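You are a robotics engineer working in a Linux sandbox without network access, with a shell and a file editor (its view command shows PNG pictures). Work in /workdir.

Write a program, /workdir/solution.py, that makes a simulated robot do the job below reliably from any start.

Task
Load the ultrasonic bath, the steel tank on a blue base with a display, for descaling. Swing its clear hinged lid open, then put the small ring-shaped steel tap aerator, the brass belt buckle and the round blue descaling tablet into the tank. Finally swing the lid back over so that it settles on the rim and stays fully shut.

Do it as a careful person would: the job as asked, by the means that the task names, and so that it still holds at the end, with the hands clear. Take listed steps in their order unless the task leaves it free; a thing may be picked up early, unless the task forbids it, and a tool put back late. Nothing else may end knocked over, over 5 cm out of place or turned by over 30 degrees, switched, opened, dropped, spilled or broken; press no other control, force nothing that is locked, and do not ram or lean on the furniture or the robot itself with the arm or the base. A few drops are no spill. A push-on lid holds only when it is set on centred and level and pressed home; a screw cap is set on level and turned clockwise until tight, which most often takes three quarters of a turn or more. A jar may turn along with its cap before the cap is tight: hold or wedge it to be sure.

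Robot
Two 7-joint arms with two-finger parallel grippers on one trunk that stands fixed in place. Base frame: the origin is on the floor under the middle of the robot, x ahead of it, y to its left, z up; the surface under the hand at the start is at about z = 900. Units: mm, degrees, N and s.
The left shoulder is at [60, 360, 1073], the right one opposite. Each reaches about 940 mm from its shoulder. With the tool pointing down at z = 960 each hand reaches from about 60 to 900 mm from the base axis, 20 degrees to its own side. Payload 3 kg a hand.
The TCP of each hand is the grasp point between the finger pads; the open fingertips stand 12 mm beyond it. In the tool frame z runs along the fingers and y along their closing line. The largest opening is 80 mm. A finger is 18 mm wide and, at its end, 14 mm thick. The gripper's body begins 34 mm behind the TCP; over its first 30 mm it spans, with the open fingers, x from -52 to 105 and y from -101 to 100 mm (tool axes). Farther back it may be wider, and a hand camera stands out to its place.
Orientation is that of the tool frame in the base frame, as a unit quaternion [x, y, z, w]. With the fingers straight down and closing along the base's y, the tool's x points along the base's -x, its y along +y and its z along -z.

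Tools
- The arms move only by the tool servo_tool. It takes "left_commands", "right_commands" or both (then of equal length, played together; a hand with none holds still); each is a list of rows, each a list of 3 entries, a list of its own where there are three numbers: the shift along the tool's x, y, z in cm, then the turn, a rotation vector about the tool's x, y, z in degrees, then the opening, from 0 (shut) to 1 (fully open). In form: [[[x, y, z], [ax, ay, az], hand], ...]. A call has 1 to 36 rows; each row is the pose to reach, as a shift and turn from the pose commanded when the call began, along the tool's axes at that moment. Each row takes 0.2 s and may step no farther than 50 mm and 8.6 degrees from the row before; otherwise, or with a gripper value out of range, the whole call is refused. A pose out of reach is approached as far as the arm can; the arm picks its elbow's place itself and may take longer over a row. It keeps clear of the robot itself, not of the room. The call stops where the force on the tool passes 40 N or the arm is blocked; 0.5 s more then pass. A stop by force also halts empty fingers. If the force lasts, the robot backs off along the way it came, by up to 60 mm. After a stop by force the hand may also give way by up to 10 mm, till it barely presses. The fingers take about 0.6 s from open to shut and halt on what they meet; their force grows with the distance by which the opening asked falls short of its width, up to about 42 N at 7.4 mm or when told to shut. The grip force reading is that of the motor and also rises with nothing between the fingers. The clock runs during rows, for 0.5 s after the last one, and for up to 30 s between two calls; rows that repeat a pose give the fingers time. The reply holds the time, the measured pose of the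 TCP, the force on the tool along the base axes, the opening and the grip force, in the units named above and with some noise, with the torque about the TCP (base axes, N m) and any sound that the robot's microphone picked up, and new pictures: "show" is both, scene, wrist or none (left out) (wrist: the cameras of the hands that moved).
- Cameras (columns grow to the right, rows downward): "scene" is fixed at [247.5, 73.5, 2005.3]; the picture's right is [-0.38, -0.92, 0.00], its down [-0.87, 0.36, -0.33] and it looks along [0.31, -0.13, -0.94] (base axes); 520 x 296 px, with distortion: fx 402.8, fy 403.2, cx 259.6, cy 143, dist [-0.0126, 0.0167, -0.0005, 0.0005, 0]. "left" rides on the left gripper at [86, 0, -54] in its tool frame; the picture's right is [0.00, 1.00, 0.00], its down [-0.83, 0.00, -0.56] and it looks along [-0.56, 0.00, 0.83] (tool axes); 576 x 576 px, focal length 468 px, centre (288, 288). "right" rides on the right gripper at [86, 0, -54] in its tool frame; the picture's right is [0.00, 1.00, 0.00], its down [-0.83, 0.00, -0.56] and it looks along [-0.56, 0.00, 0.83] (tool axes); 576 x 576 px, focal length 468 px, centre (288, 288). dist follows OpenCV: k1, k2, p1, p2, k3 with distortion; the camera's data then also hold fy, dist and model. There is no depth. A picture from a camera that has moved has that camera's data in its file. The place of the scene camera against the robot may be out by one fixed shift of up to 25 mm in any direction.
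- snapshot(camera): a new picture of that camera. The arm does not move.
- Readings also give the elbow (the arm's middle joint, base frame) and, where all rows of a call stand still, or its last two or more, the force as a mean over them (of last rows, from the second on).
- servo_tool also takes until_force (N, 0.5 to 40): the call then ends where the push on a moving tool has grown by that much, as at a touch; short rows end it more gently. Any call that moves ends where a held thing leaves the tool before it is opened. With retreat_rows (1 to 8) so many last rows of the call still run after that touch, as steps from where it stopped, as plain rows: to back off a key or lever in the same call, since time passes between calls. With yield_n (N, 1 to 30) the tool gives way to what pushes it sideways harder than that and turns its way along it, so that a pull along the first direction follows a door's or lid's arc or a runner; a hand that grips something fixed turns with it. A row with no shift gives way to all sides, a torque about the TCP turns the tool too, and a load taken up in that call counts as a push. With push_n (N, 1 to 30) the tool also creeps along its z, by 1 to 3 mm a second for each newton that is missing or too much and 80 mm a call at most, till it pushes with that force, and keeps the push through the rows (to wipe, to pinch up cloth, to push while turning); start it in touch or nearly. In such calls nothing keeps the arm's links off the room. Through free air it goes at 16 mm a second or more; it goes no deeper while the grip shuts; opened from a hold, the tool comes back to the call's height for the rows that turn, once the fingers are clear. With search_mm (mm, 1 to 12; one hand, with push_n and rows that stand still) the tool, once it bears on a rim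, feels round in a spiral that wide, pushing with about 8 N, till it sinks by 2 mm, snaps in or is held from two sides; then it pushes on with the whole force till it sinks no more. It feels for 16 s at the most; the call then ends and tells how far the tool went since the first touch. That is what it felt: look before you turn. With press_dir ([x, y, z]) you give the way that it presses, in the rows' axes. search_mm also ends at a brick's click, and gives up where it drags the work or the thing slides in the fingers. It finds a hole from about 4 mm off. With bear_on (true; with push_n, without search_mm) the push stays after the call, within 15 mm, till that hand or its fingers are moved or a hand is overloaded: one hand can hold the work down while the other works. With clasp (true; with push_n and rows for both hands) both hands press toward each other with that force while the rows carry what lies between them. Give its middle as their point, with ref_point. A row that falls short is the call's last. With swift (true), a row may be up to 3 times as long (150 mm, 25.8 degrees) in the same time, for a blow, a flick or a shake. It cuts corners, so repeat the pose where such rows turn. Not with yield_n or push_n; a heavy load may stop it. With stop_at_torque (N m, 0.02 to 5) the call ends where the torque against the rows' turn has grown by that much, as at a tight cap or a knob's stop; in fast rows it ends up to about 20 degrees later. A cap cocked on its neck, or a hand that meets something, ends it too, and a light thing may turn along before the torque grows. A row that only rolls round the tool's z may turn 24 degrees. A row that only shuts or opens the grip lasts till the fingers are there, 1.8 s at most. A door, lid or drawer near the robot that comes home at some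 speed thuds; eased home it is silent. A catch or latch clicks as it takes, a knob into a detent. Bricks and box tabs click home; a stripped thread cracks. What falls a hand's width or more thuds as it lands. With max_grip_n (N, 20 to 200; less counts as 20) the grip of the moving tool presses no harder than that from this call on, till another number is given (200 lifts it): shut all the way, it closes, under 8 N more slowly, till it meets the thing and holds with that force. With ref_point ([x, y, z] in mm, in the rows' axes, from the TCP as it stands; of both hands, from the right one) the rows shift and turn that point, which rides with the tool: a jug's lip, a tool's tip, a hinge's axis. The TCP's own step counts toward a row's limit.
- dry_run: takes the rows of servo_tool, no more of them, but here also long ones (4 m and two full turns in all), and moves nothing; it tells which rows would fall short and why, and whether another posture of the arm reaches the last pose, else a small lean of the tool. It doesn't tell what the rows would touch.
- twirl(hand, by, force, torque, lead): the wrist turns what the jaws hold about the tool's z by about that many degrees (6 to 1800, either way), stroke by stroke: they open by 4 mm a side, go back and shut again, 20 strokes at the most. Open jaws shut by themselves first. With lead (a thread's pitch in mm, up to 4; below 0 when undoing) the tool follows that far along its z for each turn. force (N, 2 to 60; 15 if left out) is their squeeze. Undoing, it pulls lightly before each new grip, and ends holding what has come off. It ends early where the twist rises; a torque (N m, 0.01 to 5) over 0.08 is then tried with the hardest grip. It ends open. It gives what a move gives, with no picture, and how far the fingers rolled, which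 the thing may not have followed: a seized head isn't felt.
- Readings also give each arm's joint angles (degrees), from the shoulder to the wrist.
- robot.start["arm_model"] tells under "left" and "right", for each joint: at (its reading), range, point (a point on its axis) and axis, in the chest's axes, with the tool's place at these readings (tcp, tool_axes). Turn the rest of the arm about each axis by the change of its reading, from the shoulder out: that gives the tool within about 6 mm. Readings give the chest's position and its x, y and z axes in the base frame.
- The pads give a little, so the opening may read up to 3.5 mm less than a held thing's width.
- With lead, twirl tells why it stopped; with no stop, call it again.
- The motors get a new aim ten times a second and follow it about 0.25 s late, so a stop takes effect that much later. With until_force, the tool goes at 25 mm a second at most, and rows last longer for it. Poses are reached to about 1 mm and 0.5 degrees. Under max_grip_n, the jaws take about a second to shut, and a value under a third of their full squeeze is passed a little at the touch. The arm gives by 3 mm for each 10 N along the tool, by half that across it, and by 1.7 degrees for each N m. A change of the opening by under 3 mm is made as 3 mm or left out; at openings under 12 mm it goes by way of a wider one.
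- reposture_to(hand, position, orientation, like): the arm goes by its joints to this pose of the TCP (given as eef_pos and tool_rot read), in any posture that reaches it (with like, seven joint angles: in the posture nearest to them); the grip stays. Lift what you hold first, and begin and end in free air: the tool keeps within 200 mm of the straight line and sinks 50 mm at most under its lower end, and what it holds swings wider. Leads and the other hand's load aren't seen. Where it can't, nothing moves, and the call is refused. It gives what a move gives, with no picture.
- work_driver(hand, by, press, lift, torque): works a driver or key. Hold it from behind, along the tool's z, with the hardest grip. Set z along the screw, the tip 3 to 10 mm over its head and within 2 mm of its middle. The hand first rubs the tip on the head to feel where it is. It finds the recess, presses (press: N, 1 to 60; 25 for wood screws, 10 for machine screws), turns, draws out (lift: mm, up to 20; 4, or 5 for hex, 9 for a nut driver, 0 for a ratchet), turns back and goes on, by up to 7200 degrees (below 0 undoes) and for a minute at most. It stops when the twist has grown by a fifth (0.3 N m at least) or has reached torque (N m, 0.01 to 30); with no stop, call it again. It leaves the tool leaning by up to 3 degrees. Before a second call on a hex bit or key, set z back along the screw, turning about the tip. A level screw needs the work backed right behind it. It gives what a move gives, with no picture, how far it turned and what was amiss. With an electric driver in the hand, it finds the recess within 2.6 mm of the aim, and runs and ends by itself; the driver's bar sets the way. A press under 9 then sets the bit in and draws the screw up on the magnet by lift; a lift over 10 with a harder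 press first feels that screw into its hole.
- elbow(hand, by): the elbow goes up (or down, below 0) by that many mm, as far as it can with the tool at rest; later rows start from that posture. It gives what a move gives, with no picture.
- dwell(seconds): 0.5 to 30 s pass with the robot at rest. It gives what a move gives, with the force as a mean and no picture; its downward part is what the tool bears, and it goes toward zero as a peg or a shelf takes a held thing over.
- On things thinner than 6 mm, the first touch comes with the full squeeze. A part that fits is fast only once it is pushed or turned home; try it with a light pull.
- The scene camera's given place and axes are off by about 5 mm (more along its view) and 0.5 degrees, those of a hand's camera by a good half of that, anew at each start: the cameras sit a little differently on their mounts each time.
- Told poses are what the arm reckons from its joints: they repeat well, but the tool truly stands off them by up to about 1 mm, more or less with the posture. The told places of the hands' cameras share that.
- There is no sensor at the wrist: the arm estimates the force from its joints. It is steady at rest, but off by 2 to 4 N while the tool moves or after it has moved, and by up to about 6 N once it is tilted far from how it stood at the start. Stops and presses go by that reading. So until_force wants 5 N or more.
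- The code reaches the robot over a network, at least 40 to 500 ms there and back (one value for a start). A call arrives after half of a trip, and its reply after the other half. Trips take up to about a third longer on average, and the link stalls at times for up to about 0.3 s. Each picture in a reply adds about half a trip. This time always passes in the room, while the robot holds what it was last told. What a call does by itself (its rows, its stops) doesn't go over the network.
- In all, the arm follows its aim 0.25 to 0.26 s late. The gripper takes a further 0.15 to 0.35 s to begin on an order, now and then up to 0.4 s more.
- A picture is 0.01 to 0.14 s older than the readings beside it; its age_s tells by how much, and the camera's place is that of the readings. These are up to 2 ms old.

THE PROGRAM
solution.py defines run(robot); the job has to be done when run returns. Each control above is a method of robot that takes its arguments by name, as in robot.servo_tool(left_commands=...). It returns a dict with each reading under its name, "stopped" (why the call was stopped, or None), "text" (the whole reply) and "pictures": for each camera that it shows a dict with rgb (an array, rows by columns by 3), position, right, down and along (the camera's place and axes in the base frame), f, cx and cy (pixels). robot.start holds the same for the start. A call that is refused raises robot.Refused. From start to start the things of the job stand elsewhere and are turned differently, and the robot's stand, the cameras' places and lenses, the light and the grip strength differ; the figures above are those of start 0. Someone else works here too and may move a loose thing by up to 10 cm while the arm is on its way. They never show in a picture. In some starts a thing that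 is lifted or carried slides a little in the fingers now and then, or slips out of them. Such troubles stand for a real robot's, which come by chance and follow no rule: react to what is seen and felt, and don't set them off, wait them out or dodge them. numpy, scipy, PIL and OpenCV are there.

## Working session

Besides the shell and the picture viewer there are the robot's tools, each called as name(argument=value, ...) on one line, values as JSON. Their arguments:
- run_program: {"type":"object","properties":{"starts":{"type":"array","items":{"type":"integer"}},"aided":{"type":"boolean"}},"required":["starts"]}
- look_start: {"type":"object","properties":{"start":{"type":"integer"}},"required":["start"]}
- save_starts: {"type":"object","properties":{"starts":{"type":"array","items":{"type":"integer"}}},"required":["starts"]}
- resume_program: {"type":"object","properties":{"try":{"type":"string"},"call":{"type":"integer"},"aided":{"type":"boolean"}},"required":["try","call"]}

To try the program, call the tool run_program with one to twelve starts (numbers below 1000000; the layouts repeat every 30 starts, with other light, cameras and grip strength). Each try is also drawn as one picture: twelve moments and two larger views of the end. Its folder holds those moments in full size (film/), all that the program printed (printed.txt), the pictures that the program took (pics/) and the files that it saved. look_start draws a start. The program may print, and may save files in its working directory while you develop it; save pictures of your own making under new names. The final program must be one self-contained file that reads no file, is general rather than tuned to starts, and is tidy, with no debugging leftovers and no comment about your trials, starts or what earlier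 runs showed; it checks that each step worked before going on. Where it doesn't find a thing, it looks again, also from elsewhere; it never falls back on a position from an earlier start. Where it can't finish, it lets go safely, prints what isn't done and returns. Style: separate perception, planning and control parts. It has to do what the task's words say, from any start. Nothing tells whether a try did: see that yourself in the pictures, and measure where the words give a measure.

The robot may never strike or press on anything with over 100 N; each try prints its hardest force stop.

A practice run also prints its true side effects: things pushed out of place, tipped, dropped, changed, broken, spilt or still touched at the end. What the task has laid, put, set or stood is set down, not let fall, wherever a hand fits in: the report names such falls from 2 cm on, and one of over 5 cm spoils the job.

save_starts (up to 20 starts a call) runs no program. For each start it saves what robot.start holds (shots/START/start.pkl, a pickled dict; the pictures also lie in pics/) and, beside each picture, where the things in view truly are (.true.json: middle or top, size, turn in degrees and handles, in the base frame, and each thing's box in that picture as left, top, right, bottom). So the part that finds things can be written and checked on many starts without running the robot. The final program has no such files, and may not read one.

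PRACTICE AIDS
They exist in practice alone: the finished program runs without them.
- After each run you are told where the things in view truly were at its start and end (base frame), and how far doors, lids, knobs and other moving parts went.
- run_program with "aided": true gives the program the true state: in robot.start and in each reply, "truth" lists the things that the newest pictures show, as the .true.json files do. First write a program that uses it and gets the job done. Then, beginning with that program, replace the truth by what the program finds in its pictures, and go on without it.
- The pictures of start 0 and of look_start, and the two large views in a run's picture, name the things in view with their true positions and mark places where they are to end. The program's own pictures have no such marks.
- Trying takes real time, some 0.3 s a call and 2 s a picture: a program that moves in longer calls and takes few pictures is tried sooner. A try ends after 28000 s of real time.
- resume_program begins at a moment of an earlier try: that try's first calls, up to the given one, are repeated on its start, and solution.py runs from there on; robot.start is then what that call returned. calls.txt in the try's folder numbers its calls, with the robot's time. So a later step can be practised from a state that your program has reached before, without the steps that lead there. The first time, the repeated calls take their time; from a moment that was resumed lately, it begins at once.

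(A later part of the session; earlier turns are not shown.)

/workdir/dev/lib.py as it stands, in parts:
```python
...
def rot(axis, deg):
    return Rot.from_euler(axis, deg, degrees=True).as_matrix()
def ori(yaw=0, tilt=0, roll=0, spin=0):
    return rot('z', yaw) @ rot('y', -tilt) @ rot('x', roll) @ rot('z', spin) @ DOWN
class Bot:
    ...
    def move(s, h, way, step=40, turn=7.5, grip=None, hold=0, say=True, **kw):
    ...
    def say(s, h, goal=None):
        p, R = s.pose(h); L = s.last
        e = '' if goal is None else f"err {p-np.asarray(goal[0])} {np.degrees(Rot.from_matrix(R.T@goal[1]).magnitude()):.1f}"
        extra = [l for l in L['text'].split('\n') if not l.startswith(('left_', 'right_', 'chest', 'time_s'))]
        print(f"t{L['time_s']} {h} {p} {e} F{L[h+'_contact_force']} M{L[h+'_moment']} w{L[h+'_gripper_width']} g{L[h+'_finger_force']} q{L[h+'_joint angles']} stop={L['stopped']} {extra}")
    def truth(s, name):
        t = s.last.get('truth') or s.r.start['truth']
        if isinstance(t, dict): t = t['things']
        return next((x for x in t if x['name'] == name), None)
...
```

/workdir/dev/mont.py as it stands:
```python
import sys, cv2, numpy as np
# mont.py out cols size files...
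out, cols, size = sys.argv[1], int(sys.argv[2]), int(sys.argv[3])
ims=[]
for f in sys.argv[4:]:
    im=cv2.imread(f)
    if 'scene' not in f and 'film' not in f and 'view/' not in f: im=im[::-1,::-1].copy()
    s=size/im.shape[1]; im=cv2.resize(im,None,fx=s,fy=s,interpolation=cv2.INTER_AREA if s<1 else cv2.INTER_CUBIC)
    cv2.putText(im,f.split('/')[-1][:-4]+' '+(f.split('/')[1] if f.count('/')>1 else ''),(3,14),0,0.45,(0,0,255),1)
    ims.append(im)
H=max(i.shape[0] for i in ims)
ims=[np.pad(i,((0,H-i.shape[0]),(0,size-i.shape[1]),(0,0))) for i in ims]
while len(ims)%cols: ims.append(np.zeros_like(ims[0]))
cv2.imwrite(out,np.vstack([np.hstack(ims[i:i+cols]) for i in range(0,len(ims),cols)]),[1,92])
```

View /workdir/view/m.jpg

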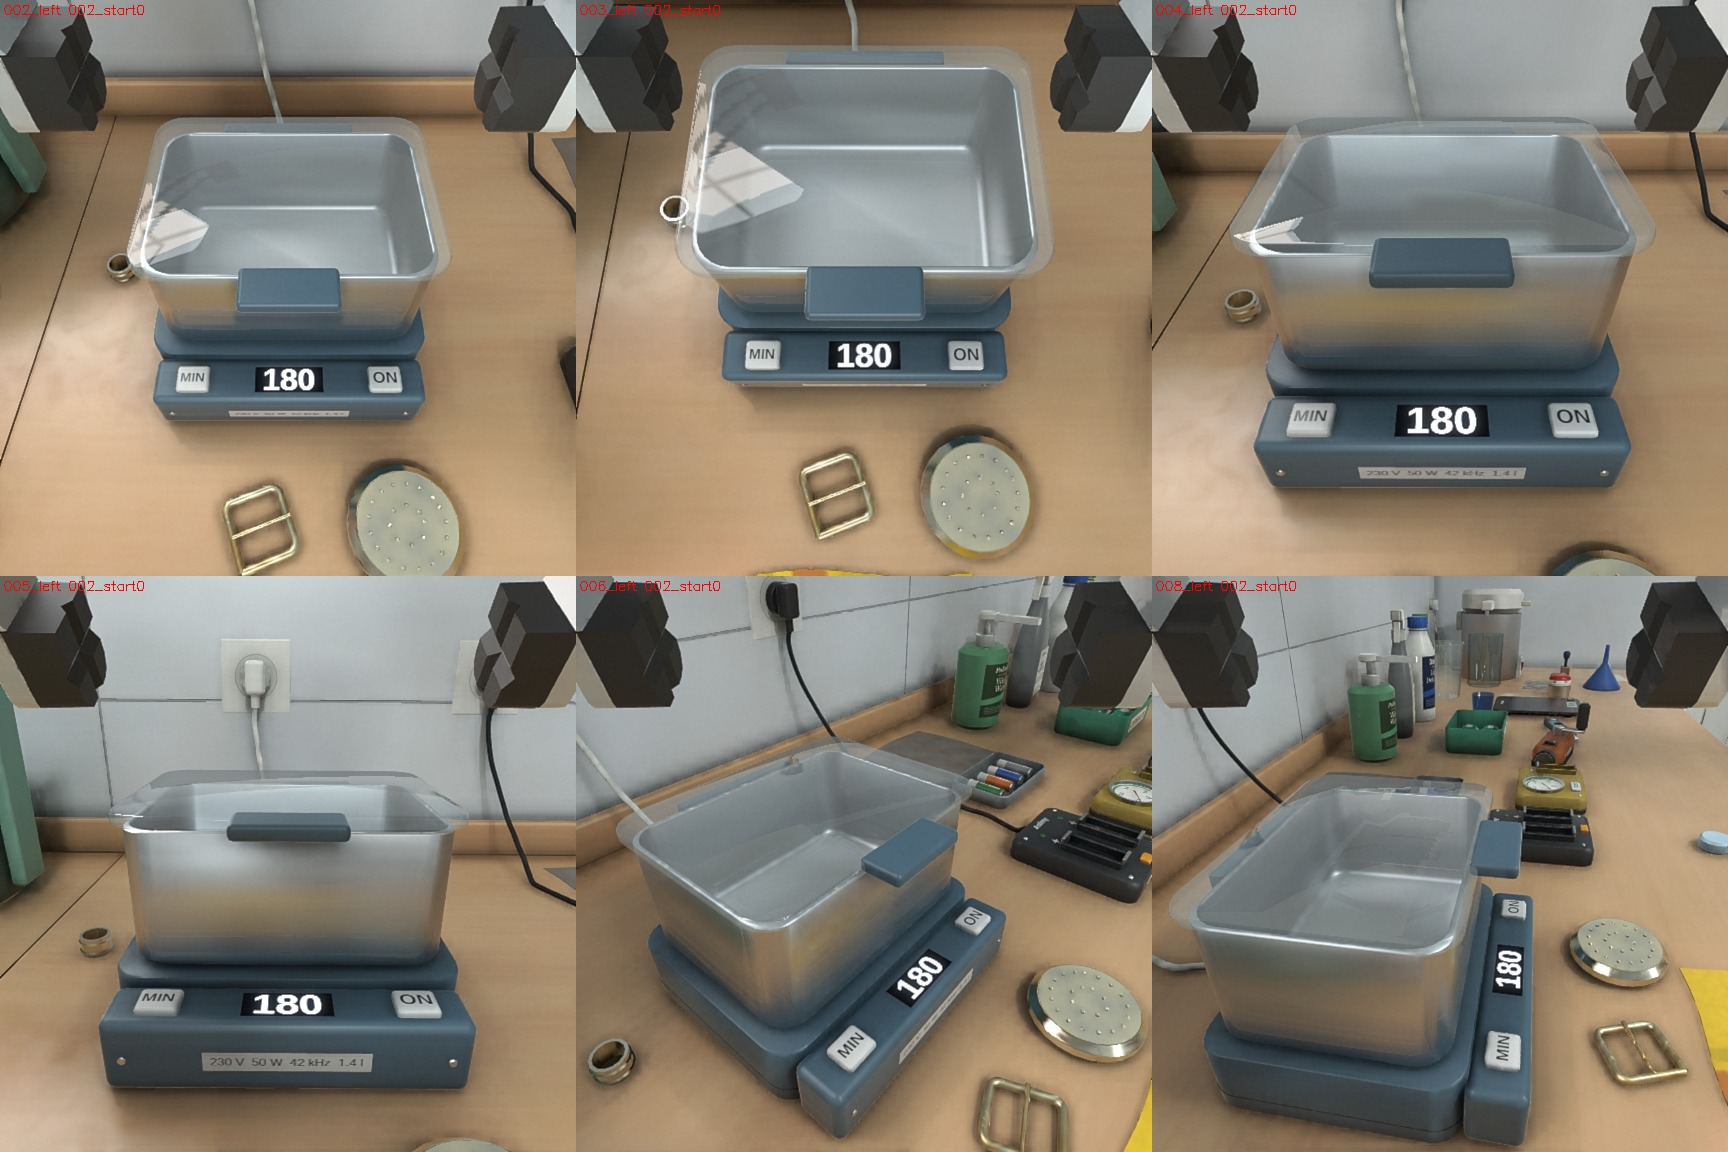

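View /workdir/view/m2.jpg

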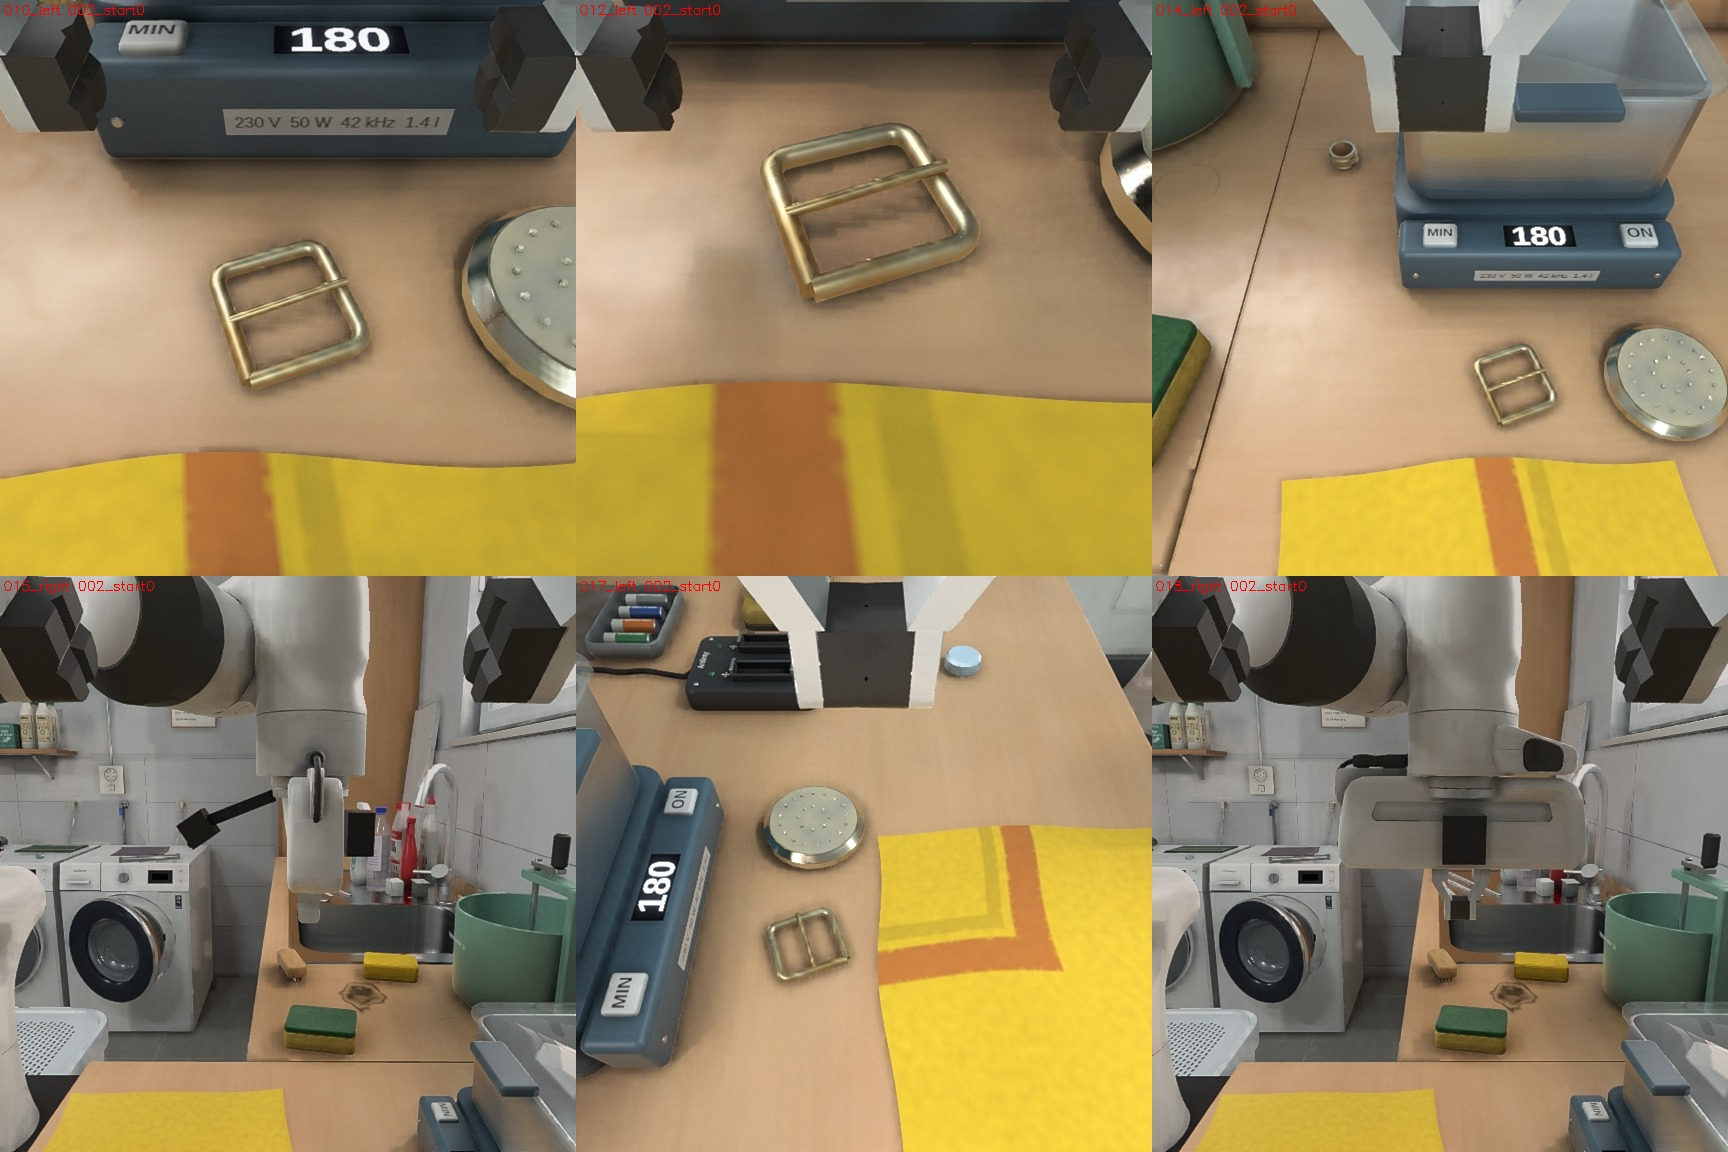

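```bash
cd /workdir; cat > dev/rect.py <<'E'
import json, cv2, numpy as np
def load(p):
    d=json.load(open(p+'.json')); d={k:(np.array(v) if isinstance(v,list) else v) for k,v in d.items()}
    d['rgb']=cv2.imread(p+'.png')[:,:,::-1].copy(); return d
def proj(c,P):
    d=P-c['position']; z=d@c['along']
    return np.stack([c['cx']+c['f']*(d@c['right'])/z-0.5, c['cy']+c['f']*(d@c['down'])/z-0.5],-1)
def plane(c,o,eu,ev,ur,vr,res,grid=10):
    us=np.arange(ur[0],ur[1],res); vs=np.arange(vr[0],vr[1],res)
    U,V=np.meshgrid(us,vs); P=np.array(o)+U[...,None]*np.array(eu)+V[...,None]*np.array(ev)
    q=proj(c,P).astype(np.float32); im=cv2.remap(c['rgb'][:,:,::-1].copy(),q[...,0],q[...,1],cv2.INTER_CUBIC)
    if grid:
        ov=im.copy()
        for u in range(int(np.ceil(ur[0]/grid))*grid,int(ur[1]),grid):
            x=int(round((u-ur[0])/res)); cv2.line(ov,(x,0),(x,len(vs)),(0,0,255) if u%50==0 else (0,255,255),1)
        for v in range(int(np.ceil(vr[0]/grid))*grid,int(vr[1]),grid):
            y=int(round((v-vr[0])/res)); cv2.line(ov,(0,y),(len(us),y),(0,0,255) if v%50==0 else (0,255,255),1)
        im=cv2.addWeighted(im,.75,ov,.25,0)
        for u in range(int(np.ceil(ur[0]/50))*50,int(ur[1]),50): cv2.putText(im,str(u),(int((u-ur[0])/res),12),0,.4,(0,0,255),1)
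        for v in range(int(np.ceil(vr[0]/50))*50,int(vr[1]),50): cv2.putText(im,str(v),(0,int((v-vr[0])/res)),0,.4,(0,0,255),1)
    return im
E
python3 - <<'E'
import sys; sys.path.insert(0,'dev')
from rect import *
P='runs/002_start0/pics/'
c=load(P+'003_left'); c2=load(P+'004_left')
a=plane(c,[750,80,1036],[0,-1,0],[-1,0,0],(-120,120),(-100,130),0.3)
b=plane(c2,[750,80,1046],[0,-1,0],[-1,0,0],(-120,120),(-100,130),0.3)
d=plane(c,[750,80,945],[0,-1,0],[-1,0,0],(-120,120),(50,140),0.3)
e=plane(c,[750,80,1046],[0,-1,0],[-1,0,0],(-120,120),(50,140),0.3)
cv2.imwrite('view/m.jpg',np.vstack([np.hstack([a,b]),np.hstack([d,e])]))
h=load(P+'015_right'); h2=load(P+'018_right')
a=plane(h,[520.8,149.7,1149.7],[1,0,0],[0,0,-1],(-120,120),(-160,30),0.3)
b=plane(h2,[520.8,150-20,1150.3],[1,0,0],[0,0,-1],(-120,120),(-160,30),0.3)
cv2.imwrite('view/m2.jpg',np.hstack([a,b]))
E
```

```text
(no output)
```

View /workdir/view/m.jpg

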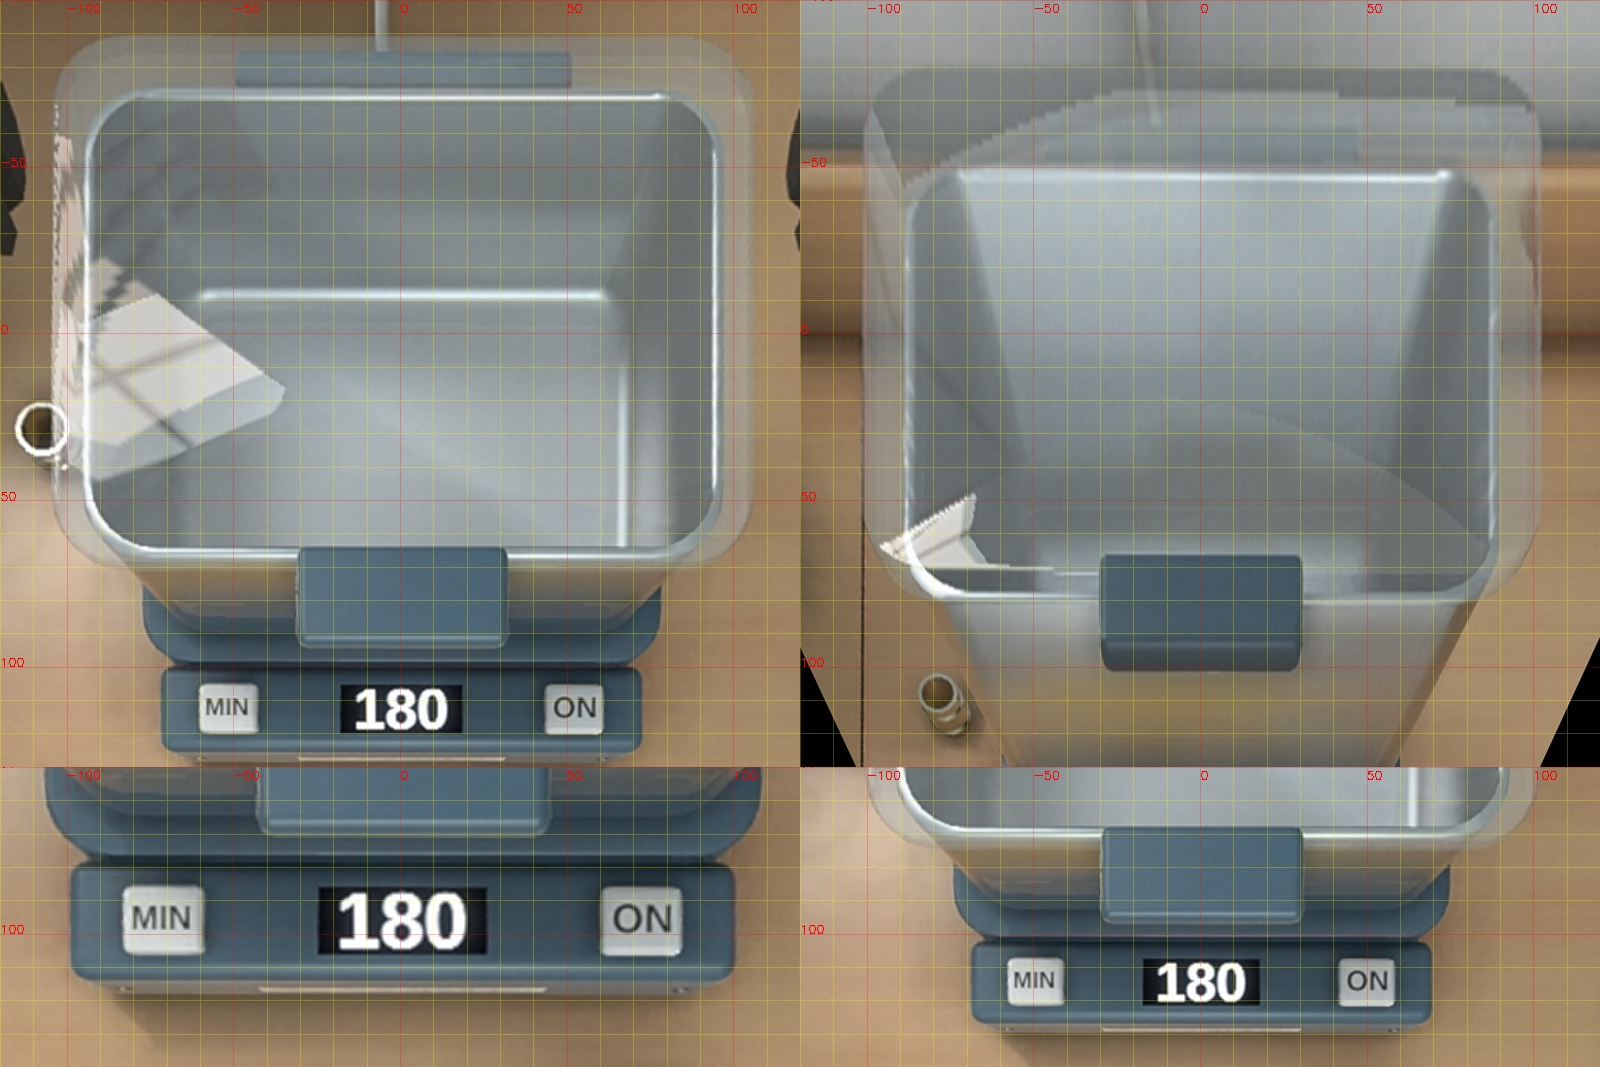

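View /workdir/view/m2.jpg

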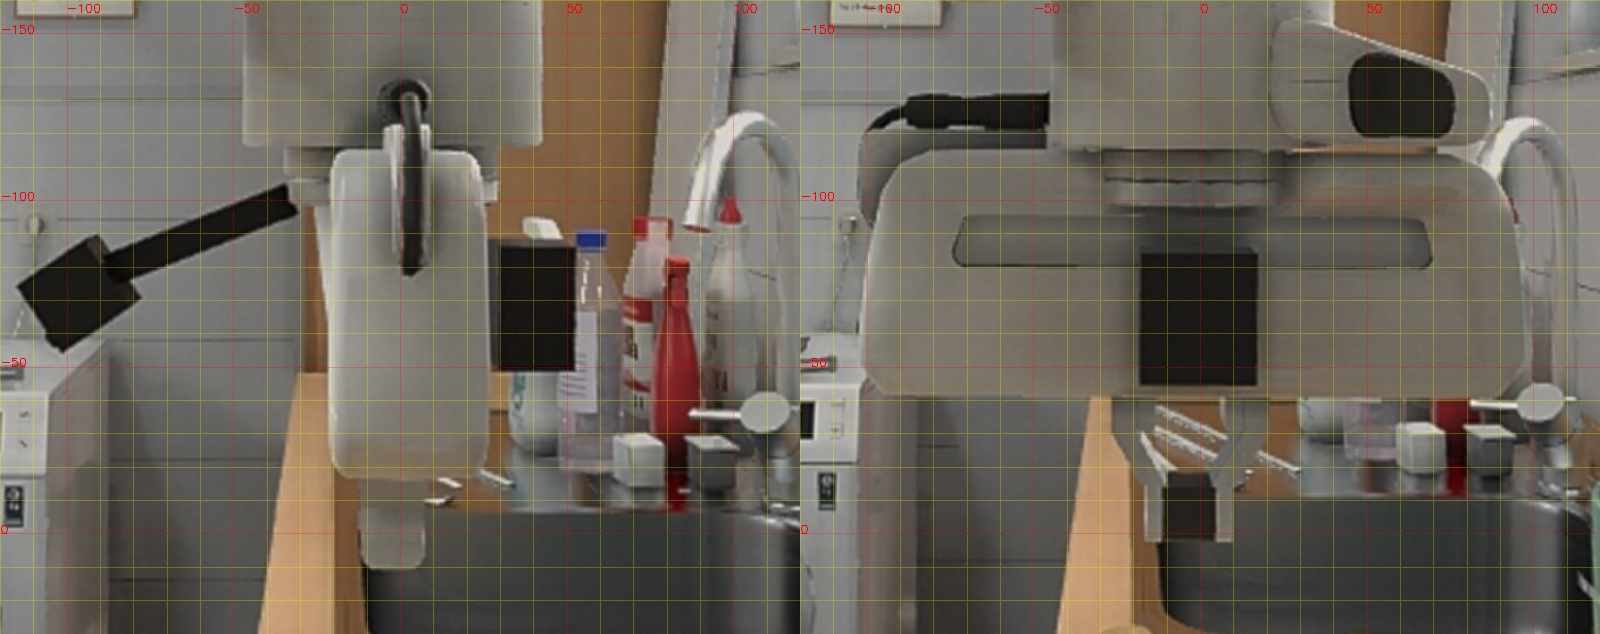

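```bash
cd /workdir; cat > dev/kin.py <<'E'
import pickle, numpy as np
from scipy.spatial.transform import Rotation as Rot
from scipy.optimize import least_squares
AM=pickle.load(open('/workdir/shots/0/start.pkl','rb'))['arm_model']
CH=np.array([0,0,1073.])
def rod(a,t):
    K=np.array([[0,-a[2],a[1]],[a[2],0,-a[0]],[-a[1],a[0],0]]); return np.eye(3)+np.sin(t)*K+(1-np.cos(t))*K@K
def fk(h,q,full=False):
    m=AM[h]; R=np.eye(3); t=np.zeros(3); pts=[]; axs=[]
    for i in range(7):
        a=np.array(m['axis'][i]); a=a/np.linalg.norm(a); p=np.array(m['point'][i])
        pts.append(R@p+t+CH); axs.append(R@a)
        Q=rod(a,np.radians(q[i]-m['at'][i])); t=R@(p-Q@p)+t; R=R@Q
    P=R@np.array(m['tcp'])+t+CH; T=R@np.array(m['tool_axes']).T
    return (P,T,np.array(pts),np.array(axs)) if full else (P,T)
def ik(h,p,R,q0=None):
    m=AM[h]; q0=np.array(m['at'] if q0 is None else q0,float); rg=np.array(m['range'])
    def f(q):
        P,T=fk(h,q); return np.r_[P-p,Rot.from_matrix(T@R.T).as_rotvec()*230,(q-q0)*0.002]
    s=least_squares(f,np.clip(q0,rg[:,0]+.1,rg[:,1]-.1),bounds=(rg[:,0],rg[:,1]),max_nfev=60)
    return s.x,np.linalg.norm(s.fun[:6])
E
python3 - <<'E'
import sys; sys.path.insert(0,'dev')
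from kin import *; from lib import *
print(fk('left',[10.9, 9.6, 18.5, 85.1, -3.1, 85.9, 29.3])[0])
for q in ([16.3, 44.1, 17.1, 32.5, -4.4, 118.3, 28.4],[0,0,0,27,0,90,0],[0,0,0,20,0,90,0],[0,0,0,40,0,90,0],[0,0,0,50,0,90,0]):
    P,T,pts,ax=fk('left',q,True); print(P,np.linalg.norm(pts[4]-pts[0]))
for cx,cy in ((800,-20),(750,80),(750,30),(700,80),(800,30),(800,80)):
  for h in ('left','right'):
    s=''
    for pitch in (0,10,20,30,40,50):
        R=ori(0,90-pitch); q=None; worst=0
        for phi in (0,35,70,90,105):
            g=np.array([cx+76,cy,1046.])+rot('y',phi)@np.array([-162,0,-4.])
            q,e=ik(h,g-4*R[:,2],R,q); worst=max(worst,e)
        s+=f' | {pitch}: {worst:.0f} q4={q[3]:.0f} q5={q[4]:.0f} q6={q[5]:.0f}'
    print(cx,cy,h,s)
E
```

```text
[ 600.2   79.9 1218.4]
[ 661.9   79.7 1198.5] 718.456437159291
[ 467.7  360.1 1753.1] 719.354200963263
[ 420.9  360.1 1790. ] 718.1171439998072
[ 541.3  360.1 1670.6] 714.5963316179261
[ 584.1  360.1 1597.1] 704.7317556715261
800 -20 left  | 0: 0 q4=36 q5=-149 q6=39 | 10: 0 q4=28 q5=-135 q6=40 | 20: 5 q4=27 q5=-4 q6=28 | 30: 16 q4=27 q5=-1 q6=37 | 40: 31 q4=27 q5=-0 q6=45 | 50: 49 q4=27 q5=0 q6=52
800 -20 right  | 0: 0 q4=52 q5=-155 q6=43 | 10: 0 q4=49 q5=-137 q6=44 | 20: 0 q4=42 q5=-105 q6=41 | 30: 0 q4=27 q5=-9 q6=38 | 40: 16 q4=27 q5=-0 q6=46 | 50: 36 q4=27 q5=-0 q6=54
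750 80 left  | 0: 0 q4=82 q5=-156 q6=51 | 10: 0 q4=79 q5=-140 q6=50 | 20: 0 q4=76 q5=-120 q6=48 | 30: 0 q4=71 q5=-74 q6=33 | 40: 0 q4=66 q5=-46 q6=37 | 50: 0 q4=55 q5=-28 q6=50
750 80 right  | 0: 0 q4=52 q5=-152 q6=52 | 10: 0 q4=48 q5=-134 q6=50 | 20: 0 q4=39 q5=-101 q6=47 | 30: 4 q4=27 q5=-1 q6=42 | 40: 20 q4=27 q5=-0 q6=49 | 50: 38 q4=27 q5=-0 q6=56
750 30 left  | 0: 0 q4=76 q5=-155 q6=53 | 10: 0 q4=73 q5=-139 q6=52 | 20: 0 q4=69 q5=-117 q6=49 | 30: 0 q4=64 q5=-69 q6=35 | 40: 0 q4=57 q5=-47 q6=43 | 50: 0 q4=37 q5=-28 q6=58
750 30 right  | 0: 0 q4=65 q5=-154 q6=54 | 10: 0 q4=62 q5=-138 q6=52 | 20: 0 q4=57 q5=-111 q6=48 | 30: 0 q4=50 q5=-66 q6=41 | 40: 0 q4=31 q5=-41 q6=52 | 50: 18 q4=27 q5=-1 q6=59
700 80 left  | 0: 0 q4=96 q5=-156 q6=58 | 10: 0 q4=93 q5=-140 q6=55 | 20: 0 q4=90 q5=-122 q6=53 | 30: 0 q4=85 q5=-90 q6=40 | 40: 0 q4=83 q5=-45 q6=32 | 50: 0 q4=75 q5=-30 q6=44
700 80 right  | 0: 0 q4=73 q5=-152 q6=62 | 10: 0 q4=70 q5=-136 q6=59 | 20: 0 q4=64 q5=-114 q6=55 | 30: 0 q4=58 q5=-69 q6=43 | 40: 0 q4=48 q5=-50 q6=51 | 50: 6 q4=27 q5=-0 q6=63
800 30 left  | 0: 0 q4=54 q5=-155 q6=43 | 10: 0 q4=51 q5=-138 q6=44 | 20: 0 q4=45 q5=-107 q6=41 | 30: 0 q4=34 q5=-61 q6=41 | 40: 13 q4=27 q5=-0 q6=47 | 50: 32 q4=27 q5=-0 q6=54
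800 30 right  | 0: 1 q4=26 q5=-162 q6=38 | 10: 3 q4=27 q5=-155 q6=43 | 20: 9 q4=27 q5=-0 q6=28 | 30: 20 q4=27 q5=-0 q6=37 | 40: 35 q4=27 q5=-0 q6=45 | 50: 53 q4=27 q5=-0 q6=52
800 80 left  | 0: 0 q4=63 q5=-157 q6=43 | 10: 0 q4=61 q5=-140 q6=44 | 20: 0 q4=56 q5=-113 q6=42 | 30: 0 q4=51 q5=-65 q6=35 | 40: 0 q4=36 q5=-38 q6=46 | 50: 17 q4=27 q5=-0 q6=56
800 80 right  | 0: 23 q4=26 q5=-163 q6=40 | 10: 26 q4=26 q5=-153 q6=44 | 20: 32 q4=27 q5=-0 q6=28 | 30: 42 q4=27 q5=-0 q6=36 | 40: 56 q4=27 q5=-0 q6=43 | 50: 73 q4=27 q5=-0 q6=49
```

```bash
cd /workdir; cat > dev/e2.py <<'E'
def run(robot):
    b = Bot(robot)
    piv = np.array(b.truth('ultrasonic bath lid')['pivot'])
    h = 'left'
    b.move('right', [([400, -330, 1300], ori())])
    def at(phi, pitch, back=4):
        R = ori(0, 90-pitch)
        return piv+rot('y', phi)@np.array([-162, 0, -4.])-back*R[:, 2], R
    def lid(): print('   lid', b.truth('ultrasonic bath lid'), b.truth('ultrasonic bath'))
    b.move(h, [at(0, 25, 70)], show='wrist')
    b.move(h, [at(0, 25)], step=15, hold=2, show='wrist')
    b.move(h, [at(0, 25)], grip=0, hold=3, max_grip_n=20, show='wrist')
    for phi in (15, 30):
        b.move(h, [at(p, 25) for p in np.arange(phi-12, phi+1, 3)], hold=2, show='wrist'); lid()
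    b.move(h, [at(30, 25)], grip=1, hold=3, show='wrist'); lid()
    b.last = robot.dwell(seconds=2); b.say(h); b.last = robot.snapshot(camera='left'); lid()
    b.move(h, [at(30, 25, 60)]); b.move(h, [at(0, 25, 70)], show='wrist'); lid()
    b.move(h, [at(0, 25)], step=15, hold=2)
    b.move(h, [at(0, 25)], grip=0, hold=3, max_grip_n=20)
    for phi in (15, 30, 45, 60, 75, 90):
        b.move(h, [at(p, 25) for p in np.arange(phi-12, phi+1, 3)], hold=2, show='wrist'); lid()
    b.move(h, [at(93, 25)], hold=2, show='wrist'); lid()
    b.move(h, [at(93, 25)], grip=1, hold=3, show='wrist'); lid()
    b.last = robot.dwell(seconds=2); b.say(h); b.last = robot.snapshot(camera='left'); lid()
    b.move(h, [at(93, 25, 100)], show='both'); lid()
E
cat dev/lib.py dev/e2.py > solution.py
```

```text
(no output)
```

run_program(starts=[0], aided=true)

```text
start 0: the program crashed; ended at 16 s after 9 calls; force stops 0; side effects: none; picture: runs/003_start0/film.png
truly, at the start (base frame, mm): ultrasonic bath lid middle [745.0, 80.0, 1041.0], turned to -0.0 degrees (shut 0.0, open 105.0); tap aerator middle [782.0, 240.0, 908.0], turned 102.0 degrees; ultrasonic bath top [750.0, 80.0, 954.0], turned -90.0 degrees; brass belt buckle middle [561.0, 100.0, 904.0], turned -70.0 degrees; descaling tablet middle [415.0, -225.0, 908.0], turned 170.0 degrees
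truly, at the end (base frame, mm): ultrasonic bath lid middle [745.0, 80.0, 1041.0], turned to -0.0 degrees (shut 0.0, open 105.0); tap aerator middle [782.0, 240.0, 908.0], turned 102.0 degrees; descaling tablet middle [415.0, -225.0, 908.0], turned 170.0 degrees; ultrasonic bath start button middle [652.0, 10.0, 946.0], slid to -0.0 (shut 0.0, open 3.0); ultrasonic bath middle [732.0, 80.0, 968.0], turned -90.0 degrees; shower rose middle [560.0, 0.0, 908.0], turned -50.0 degrees; ultrasonic bath cord middle [952.0, 95.0, 963.0]; ultrasonic bath plug middle [1035.0, 120.0, 1119.0], turned -90.0 degrees; battery charger middle [630.0, -200.0, 918.0], turned -90.0 degrees; battery charger refresh button middle [575.0, -200.0, 925.0], slid to -0.0 (shut 0.0, open 3.0); sponge middle [550.0, 350.0, 916.0]; yellow duster middle [387.0, 119.0, 901.0], its own corners [[256.0, 235.0, 901.0], [268.0, -4.0, 901.0], [510.0, 6.0, 901.0], [498.0, 245.0, 901.0]], 100% lying open; battery charger cord middle [896.0, -194.0, 945.0]; green rechargeable battery middle [779.0, -258.0, 911.0], turned -90.0 degrees; battery tester button middle [576.0, -334.0, 927.0], slid to -0.0 (shut 0.0, open 3.0); battery charger plug middle [1035.0, -160.0, 1119.0], turned -90.0 degrees
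truly, parts that move: ultrasonic bath lid turns from 0 (shut) to 105 (open) degrees: -0 at the start, -0 to 29.3 on the way, -0 at the end; battery tester button slides from 0 (shut) to 3 (open) mm: -0 at the start, -0 to -0 on the way, -0 at the end; battery charger refresh button slides from 0 (shut) to 3 (open) mm: -0 at the start, -0 to -0 on the way, -0 at the end; wind-up torch switch switch turns from 0 (shut) to 20 (open) degrees: -0 at the start, -0 to -0 on the way, -0 at the end; ultrasonic bath time button slides from 0 (shut) to 3 (open) mm: -0 at the start, -0 to -0 on the way, -0 at the end; ultrasonic bath start button slides from 0 (shut) to 3 (open) mm: -0 at the start, -0 to -0 on the way, -0 at the end; left top drawer slides from 0 (shut) to 380 (open) mm: 0 at the start, 0 to 0 on the way, 0 at the end
ultrasonic bath', 'top': [750.0, 80.0, 954.0], 'size': [160.0, 110.0], 'yaw': -90.0}
t12.1 left [ 679.8   79.9 1125.1] err [-0.3 -0.1 -0.1] 0.2 F[-3.7, 0.7, -1.0] M[0.03, 0.14, -0.2] w59.9 g21.7 q[-81.5, -38.5, 92.8, 122.7, -40.3, -10.3, 79.4] stop=None ["left joints allow a turn about the tool's z of: [360.0, -150.0]"]
   lid {'name': 'ultrasonic bath lid', 'centre': [753.0, 80.0, 1081.0], 'handles': [[679.0, 80.0, 1124.0]], 'moves': 'turns', 'axis': [0.0, 1.0, 0.0], 'pivot': [826.0, 80.0, 1046.0], 'now': 29.3, 'shut_open': [0.0, 105.0]} {'name': 'ultrasonic bath', 'top': [750.0, 80.0, 954.0], 'size': [160.0, 110.0], 'yaw': -90.0}
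t13.5 left [ 679.8   80.  1125. ] err [-0.3  0.  -0.2] 0.4 F[-3.1, 0.5, 0.3] M[-0.02, -0.03, -0.19] w79.9 g0.0 q[-81.4, -39.5, 92.4, 122.9, -39.9, -11.1, 79.9] stop=None ["left joints allow a turn about the tool's z of: [360.0, -150.0]", 'heard: thud']
   lid {'name': 'ultrasonic bath lid', 'centre': [745.0, 80.0, 1041.0], 'handles': [[660.0, 80.0, 1042.0]], 'moves': 'turns', 'axis': [0.0, 1.0, 0.0], 'pivot': [826.0, 80.0, 1046.0], 'now': -0.0, 'shut_open': [0.0, 105.0]} {'name': 'ultrasonic bath', 'top': [750.0, 80.0, 954.0], 'size': [160.0, 110.0], 'yaw': -90.0}
t16.2 left [ 679.7   80.  1125. ]  F[-3.0, 0.5, 0.3] M[-0.02, -0.03, -0.18] w79.9 g0.1 q[-81.4, -39.5, 92.4, 122.9, -39.9, -11.1, 79.9] stop=None []
   lid {'name': 'ultrasonic bath lid', 'centre': [745.0, 80.0, 1041.0], 'handles': [[660.0, 80.0, 1042.0]], 'moves': 'turns', 'axis': [0.0, 1.0, 0.0], 'pivot': [826.0, 80.0, 1046.0], 'now': -0.0, 'shut_open': [0.0, 105.0]} {'name': 'ultrasonic bath', 'top': [750.0, 80.0, 954.0], 'size': [160.0, 110.0], 'yaw': -90.0}
Traceback (most recent call last):
  File "solution.py", line 68, in run
    b.move(h, [at(30, 25, 60)]); b.move(h, [at(0, 25, 70)], show='wrist'); lid()
    ~~~~~~^^^^^^^^^^^^^^^^^^^^^
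  File "solution.py", line 30, in move
    poses = s.rows(h, way, step, turn); poses += [poses[-1]]*hold
  File "solution.py", line 15, in rows
    p0, R0 = s.pose(h); p, R = p0, R0; out = []
             ~~~~~~^^^
  File "solution.py", line 13, in pose
    return np.array(s.last[h+'_eef_pos'], float), Rot.from_quat(s.last[h+'_tool_rot']).as_matrix()
                    ~~~~~~^^^^^^^^^^^^^^
KeyError: 'left_eef_pos'
```

```bash
cd /workdir; grep -v "   lid" runs/003_start0/printed.txt | cut -c1-260 | head -9; P=runs/003_start0/pics; ls $P | grep png | tr '\n' ' '; python3 dev/mont.py view/m.jpg 3 450 $(ls $P/*left.png | tail -n +2 | head -6)
sed -i 's/b.last = robot.snapshot(camera=.left.); lid()/print(b.last["text"][-100:])/; ' dev/e2.py
python3 - <<'E'
s=open('/workdir/dev/e2.py').read()
a=s.index("    for phi in (15, 30):"); b=s.index("    for phi in (15, 30, 45")
s=s[:a]+s[b:]
s=s.replace("print('   lid', b.truth('ultrasonic bath lid'), b.truth('ultrasonic bath'))","t=b.truth('ultrasonic bath lid'); print('   lid', t and (t['now'], t['pivot']))")
open('/workdir/dev/e2.py','w').write(s)
l=open('/workdir/dev/lib.py').read()
l=l.replace("('left_', 'right_', 'chest', 'time_s')","('left_', 'right_', 'chest', 'time_s', 'left joints', 'right joints')")
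open('/workdir/dev/lib.py','w').write(l)
E
cat dev/lib.py dev/e2.py > solution.py
```

```text
t1.6 right [ 400.2 -330.  1300.1] err [0.2 0.  0.1] 0.3 F[-2.5, 0.1, 0.2] M[0.03, -0.27, 0.01] w79.9 g0.0 q[7.0, -35.8, -1.3, 118.7, -0.6, 97.1, 5.8] stop=None ["right joints allow a turn about the tool's z of: [220.0, -320.0]"]
t4.5 left [ 600.1   80.9 1071. ] err [-0.5  0.9 -0.6] 0.1 F[-3.0, 0.7, 1.6] M[-0.06, 0.04, -0.04] w79.9 g0.1 q[-67.4, -51.9, 84.5, 138.4, -37.0, -18.9, 87.6] stop=None ["left joints allow a turn about the tool's z of: [340.0, -140.0]"]
t6.6 left [ 661.    79.4 1044. ] err [ 0.6 -0.6  0.3] 0.3 F[-2.6, 0.0, 1.6] M[-0.08, 0.01, -0.17] w79.9 g0.1 q[-82.3, -54.9, 94.5, 128.4, -33.7, -21.4, 87.2] stop=None ["left joints allow a turn about the tool's z of: [330.0, -140.0]"]
t8.0 left [ 660.    79.8 1043.9] err [-0.4 -0.2  0.2] 0.3 F[-2.3, -0.3, 0.9] M[0.03, 0.04, -0.13] w60.1 g0.7 q[-82.2, -54.2, 94.6, 128.5, -34.2, -21.0, 86.9] stop=None ["left joints allow a turn about the tool's z of: [330.0, -140.0]"]
t10.1 left [ 664.8   80.1 1085.6] err [-0.1  0.1 -0.2] 0.4 F[-5.6, 1.0, -1.3] M[0.12, 0.16, -0.18] w59.9 g21.3 q[-80.7, -45.9, 92.5, 126.7, -37.9, -15.8, 83.3] stop=None ["left joints allow a turn about the tool's z of: [340.0, -160.0]"]
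t12.1 left [ 679.8   79.9 1125.1] err [-0.3 -0.1 -0.1] 0.2 F[-3.7, 0.7, -1.0] M[0.03, 0.14, -0.2] w59.9 g21.7 q[-81.5, -38.5, 92.8, 122.7, -40.3, -10.3, 79.4] stop=None ["left joints allow a turn about the tool's z of: [360.0, -150.0]"]
t13.5 left [ 679.8   80.  1125. ] err [-0.3  0.  -0.2] 0.4 F[-3.1, 0.5, 0.3] M[-0.02, -0.03, -0.19] w79.9 g0.0 q[-81.4, -39.5, 92.4, 122.9, -39.9, -11.1, 79.9] stop=None ["left joints allow a turn about the tool's z of: [360.0, -150.0]", 'heard: thud']
t16.2 left [ 679.7   80.  1125. ]  F[-3.0, 0.5, 0.3] M[-0.02, -0.03, -0.18] w79.9 g0.1 q[-81.4, -39.5, 92.4, 122.9, -39.9, -11.1, 79.9] stop=None []
Traceback (most recent call last):
000_left.png 000_right.png 000_scene.png 002_left.png 003_left.png 005_left.png 006_left.png 007_left.png 009_left.png 011_left.png 
```

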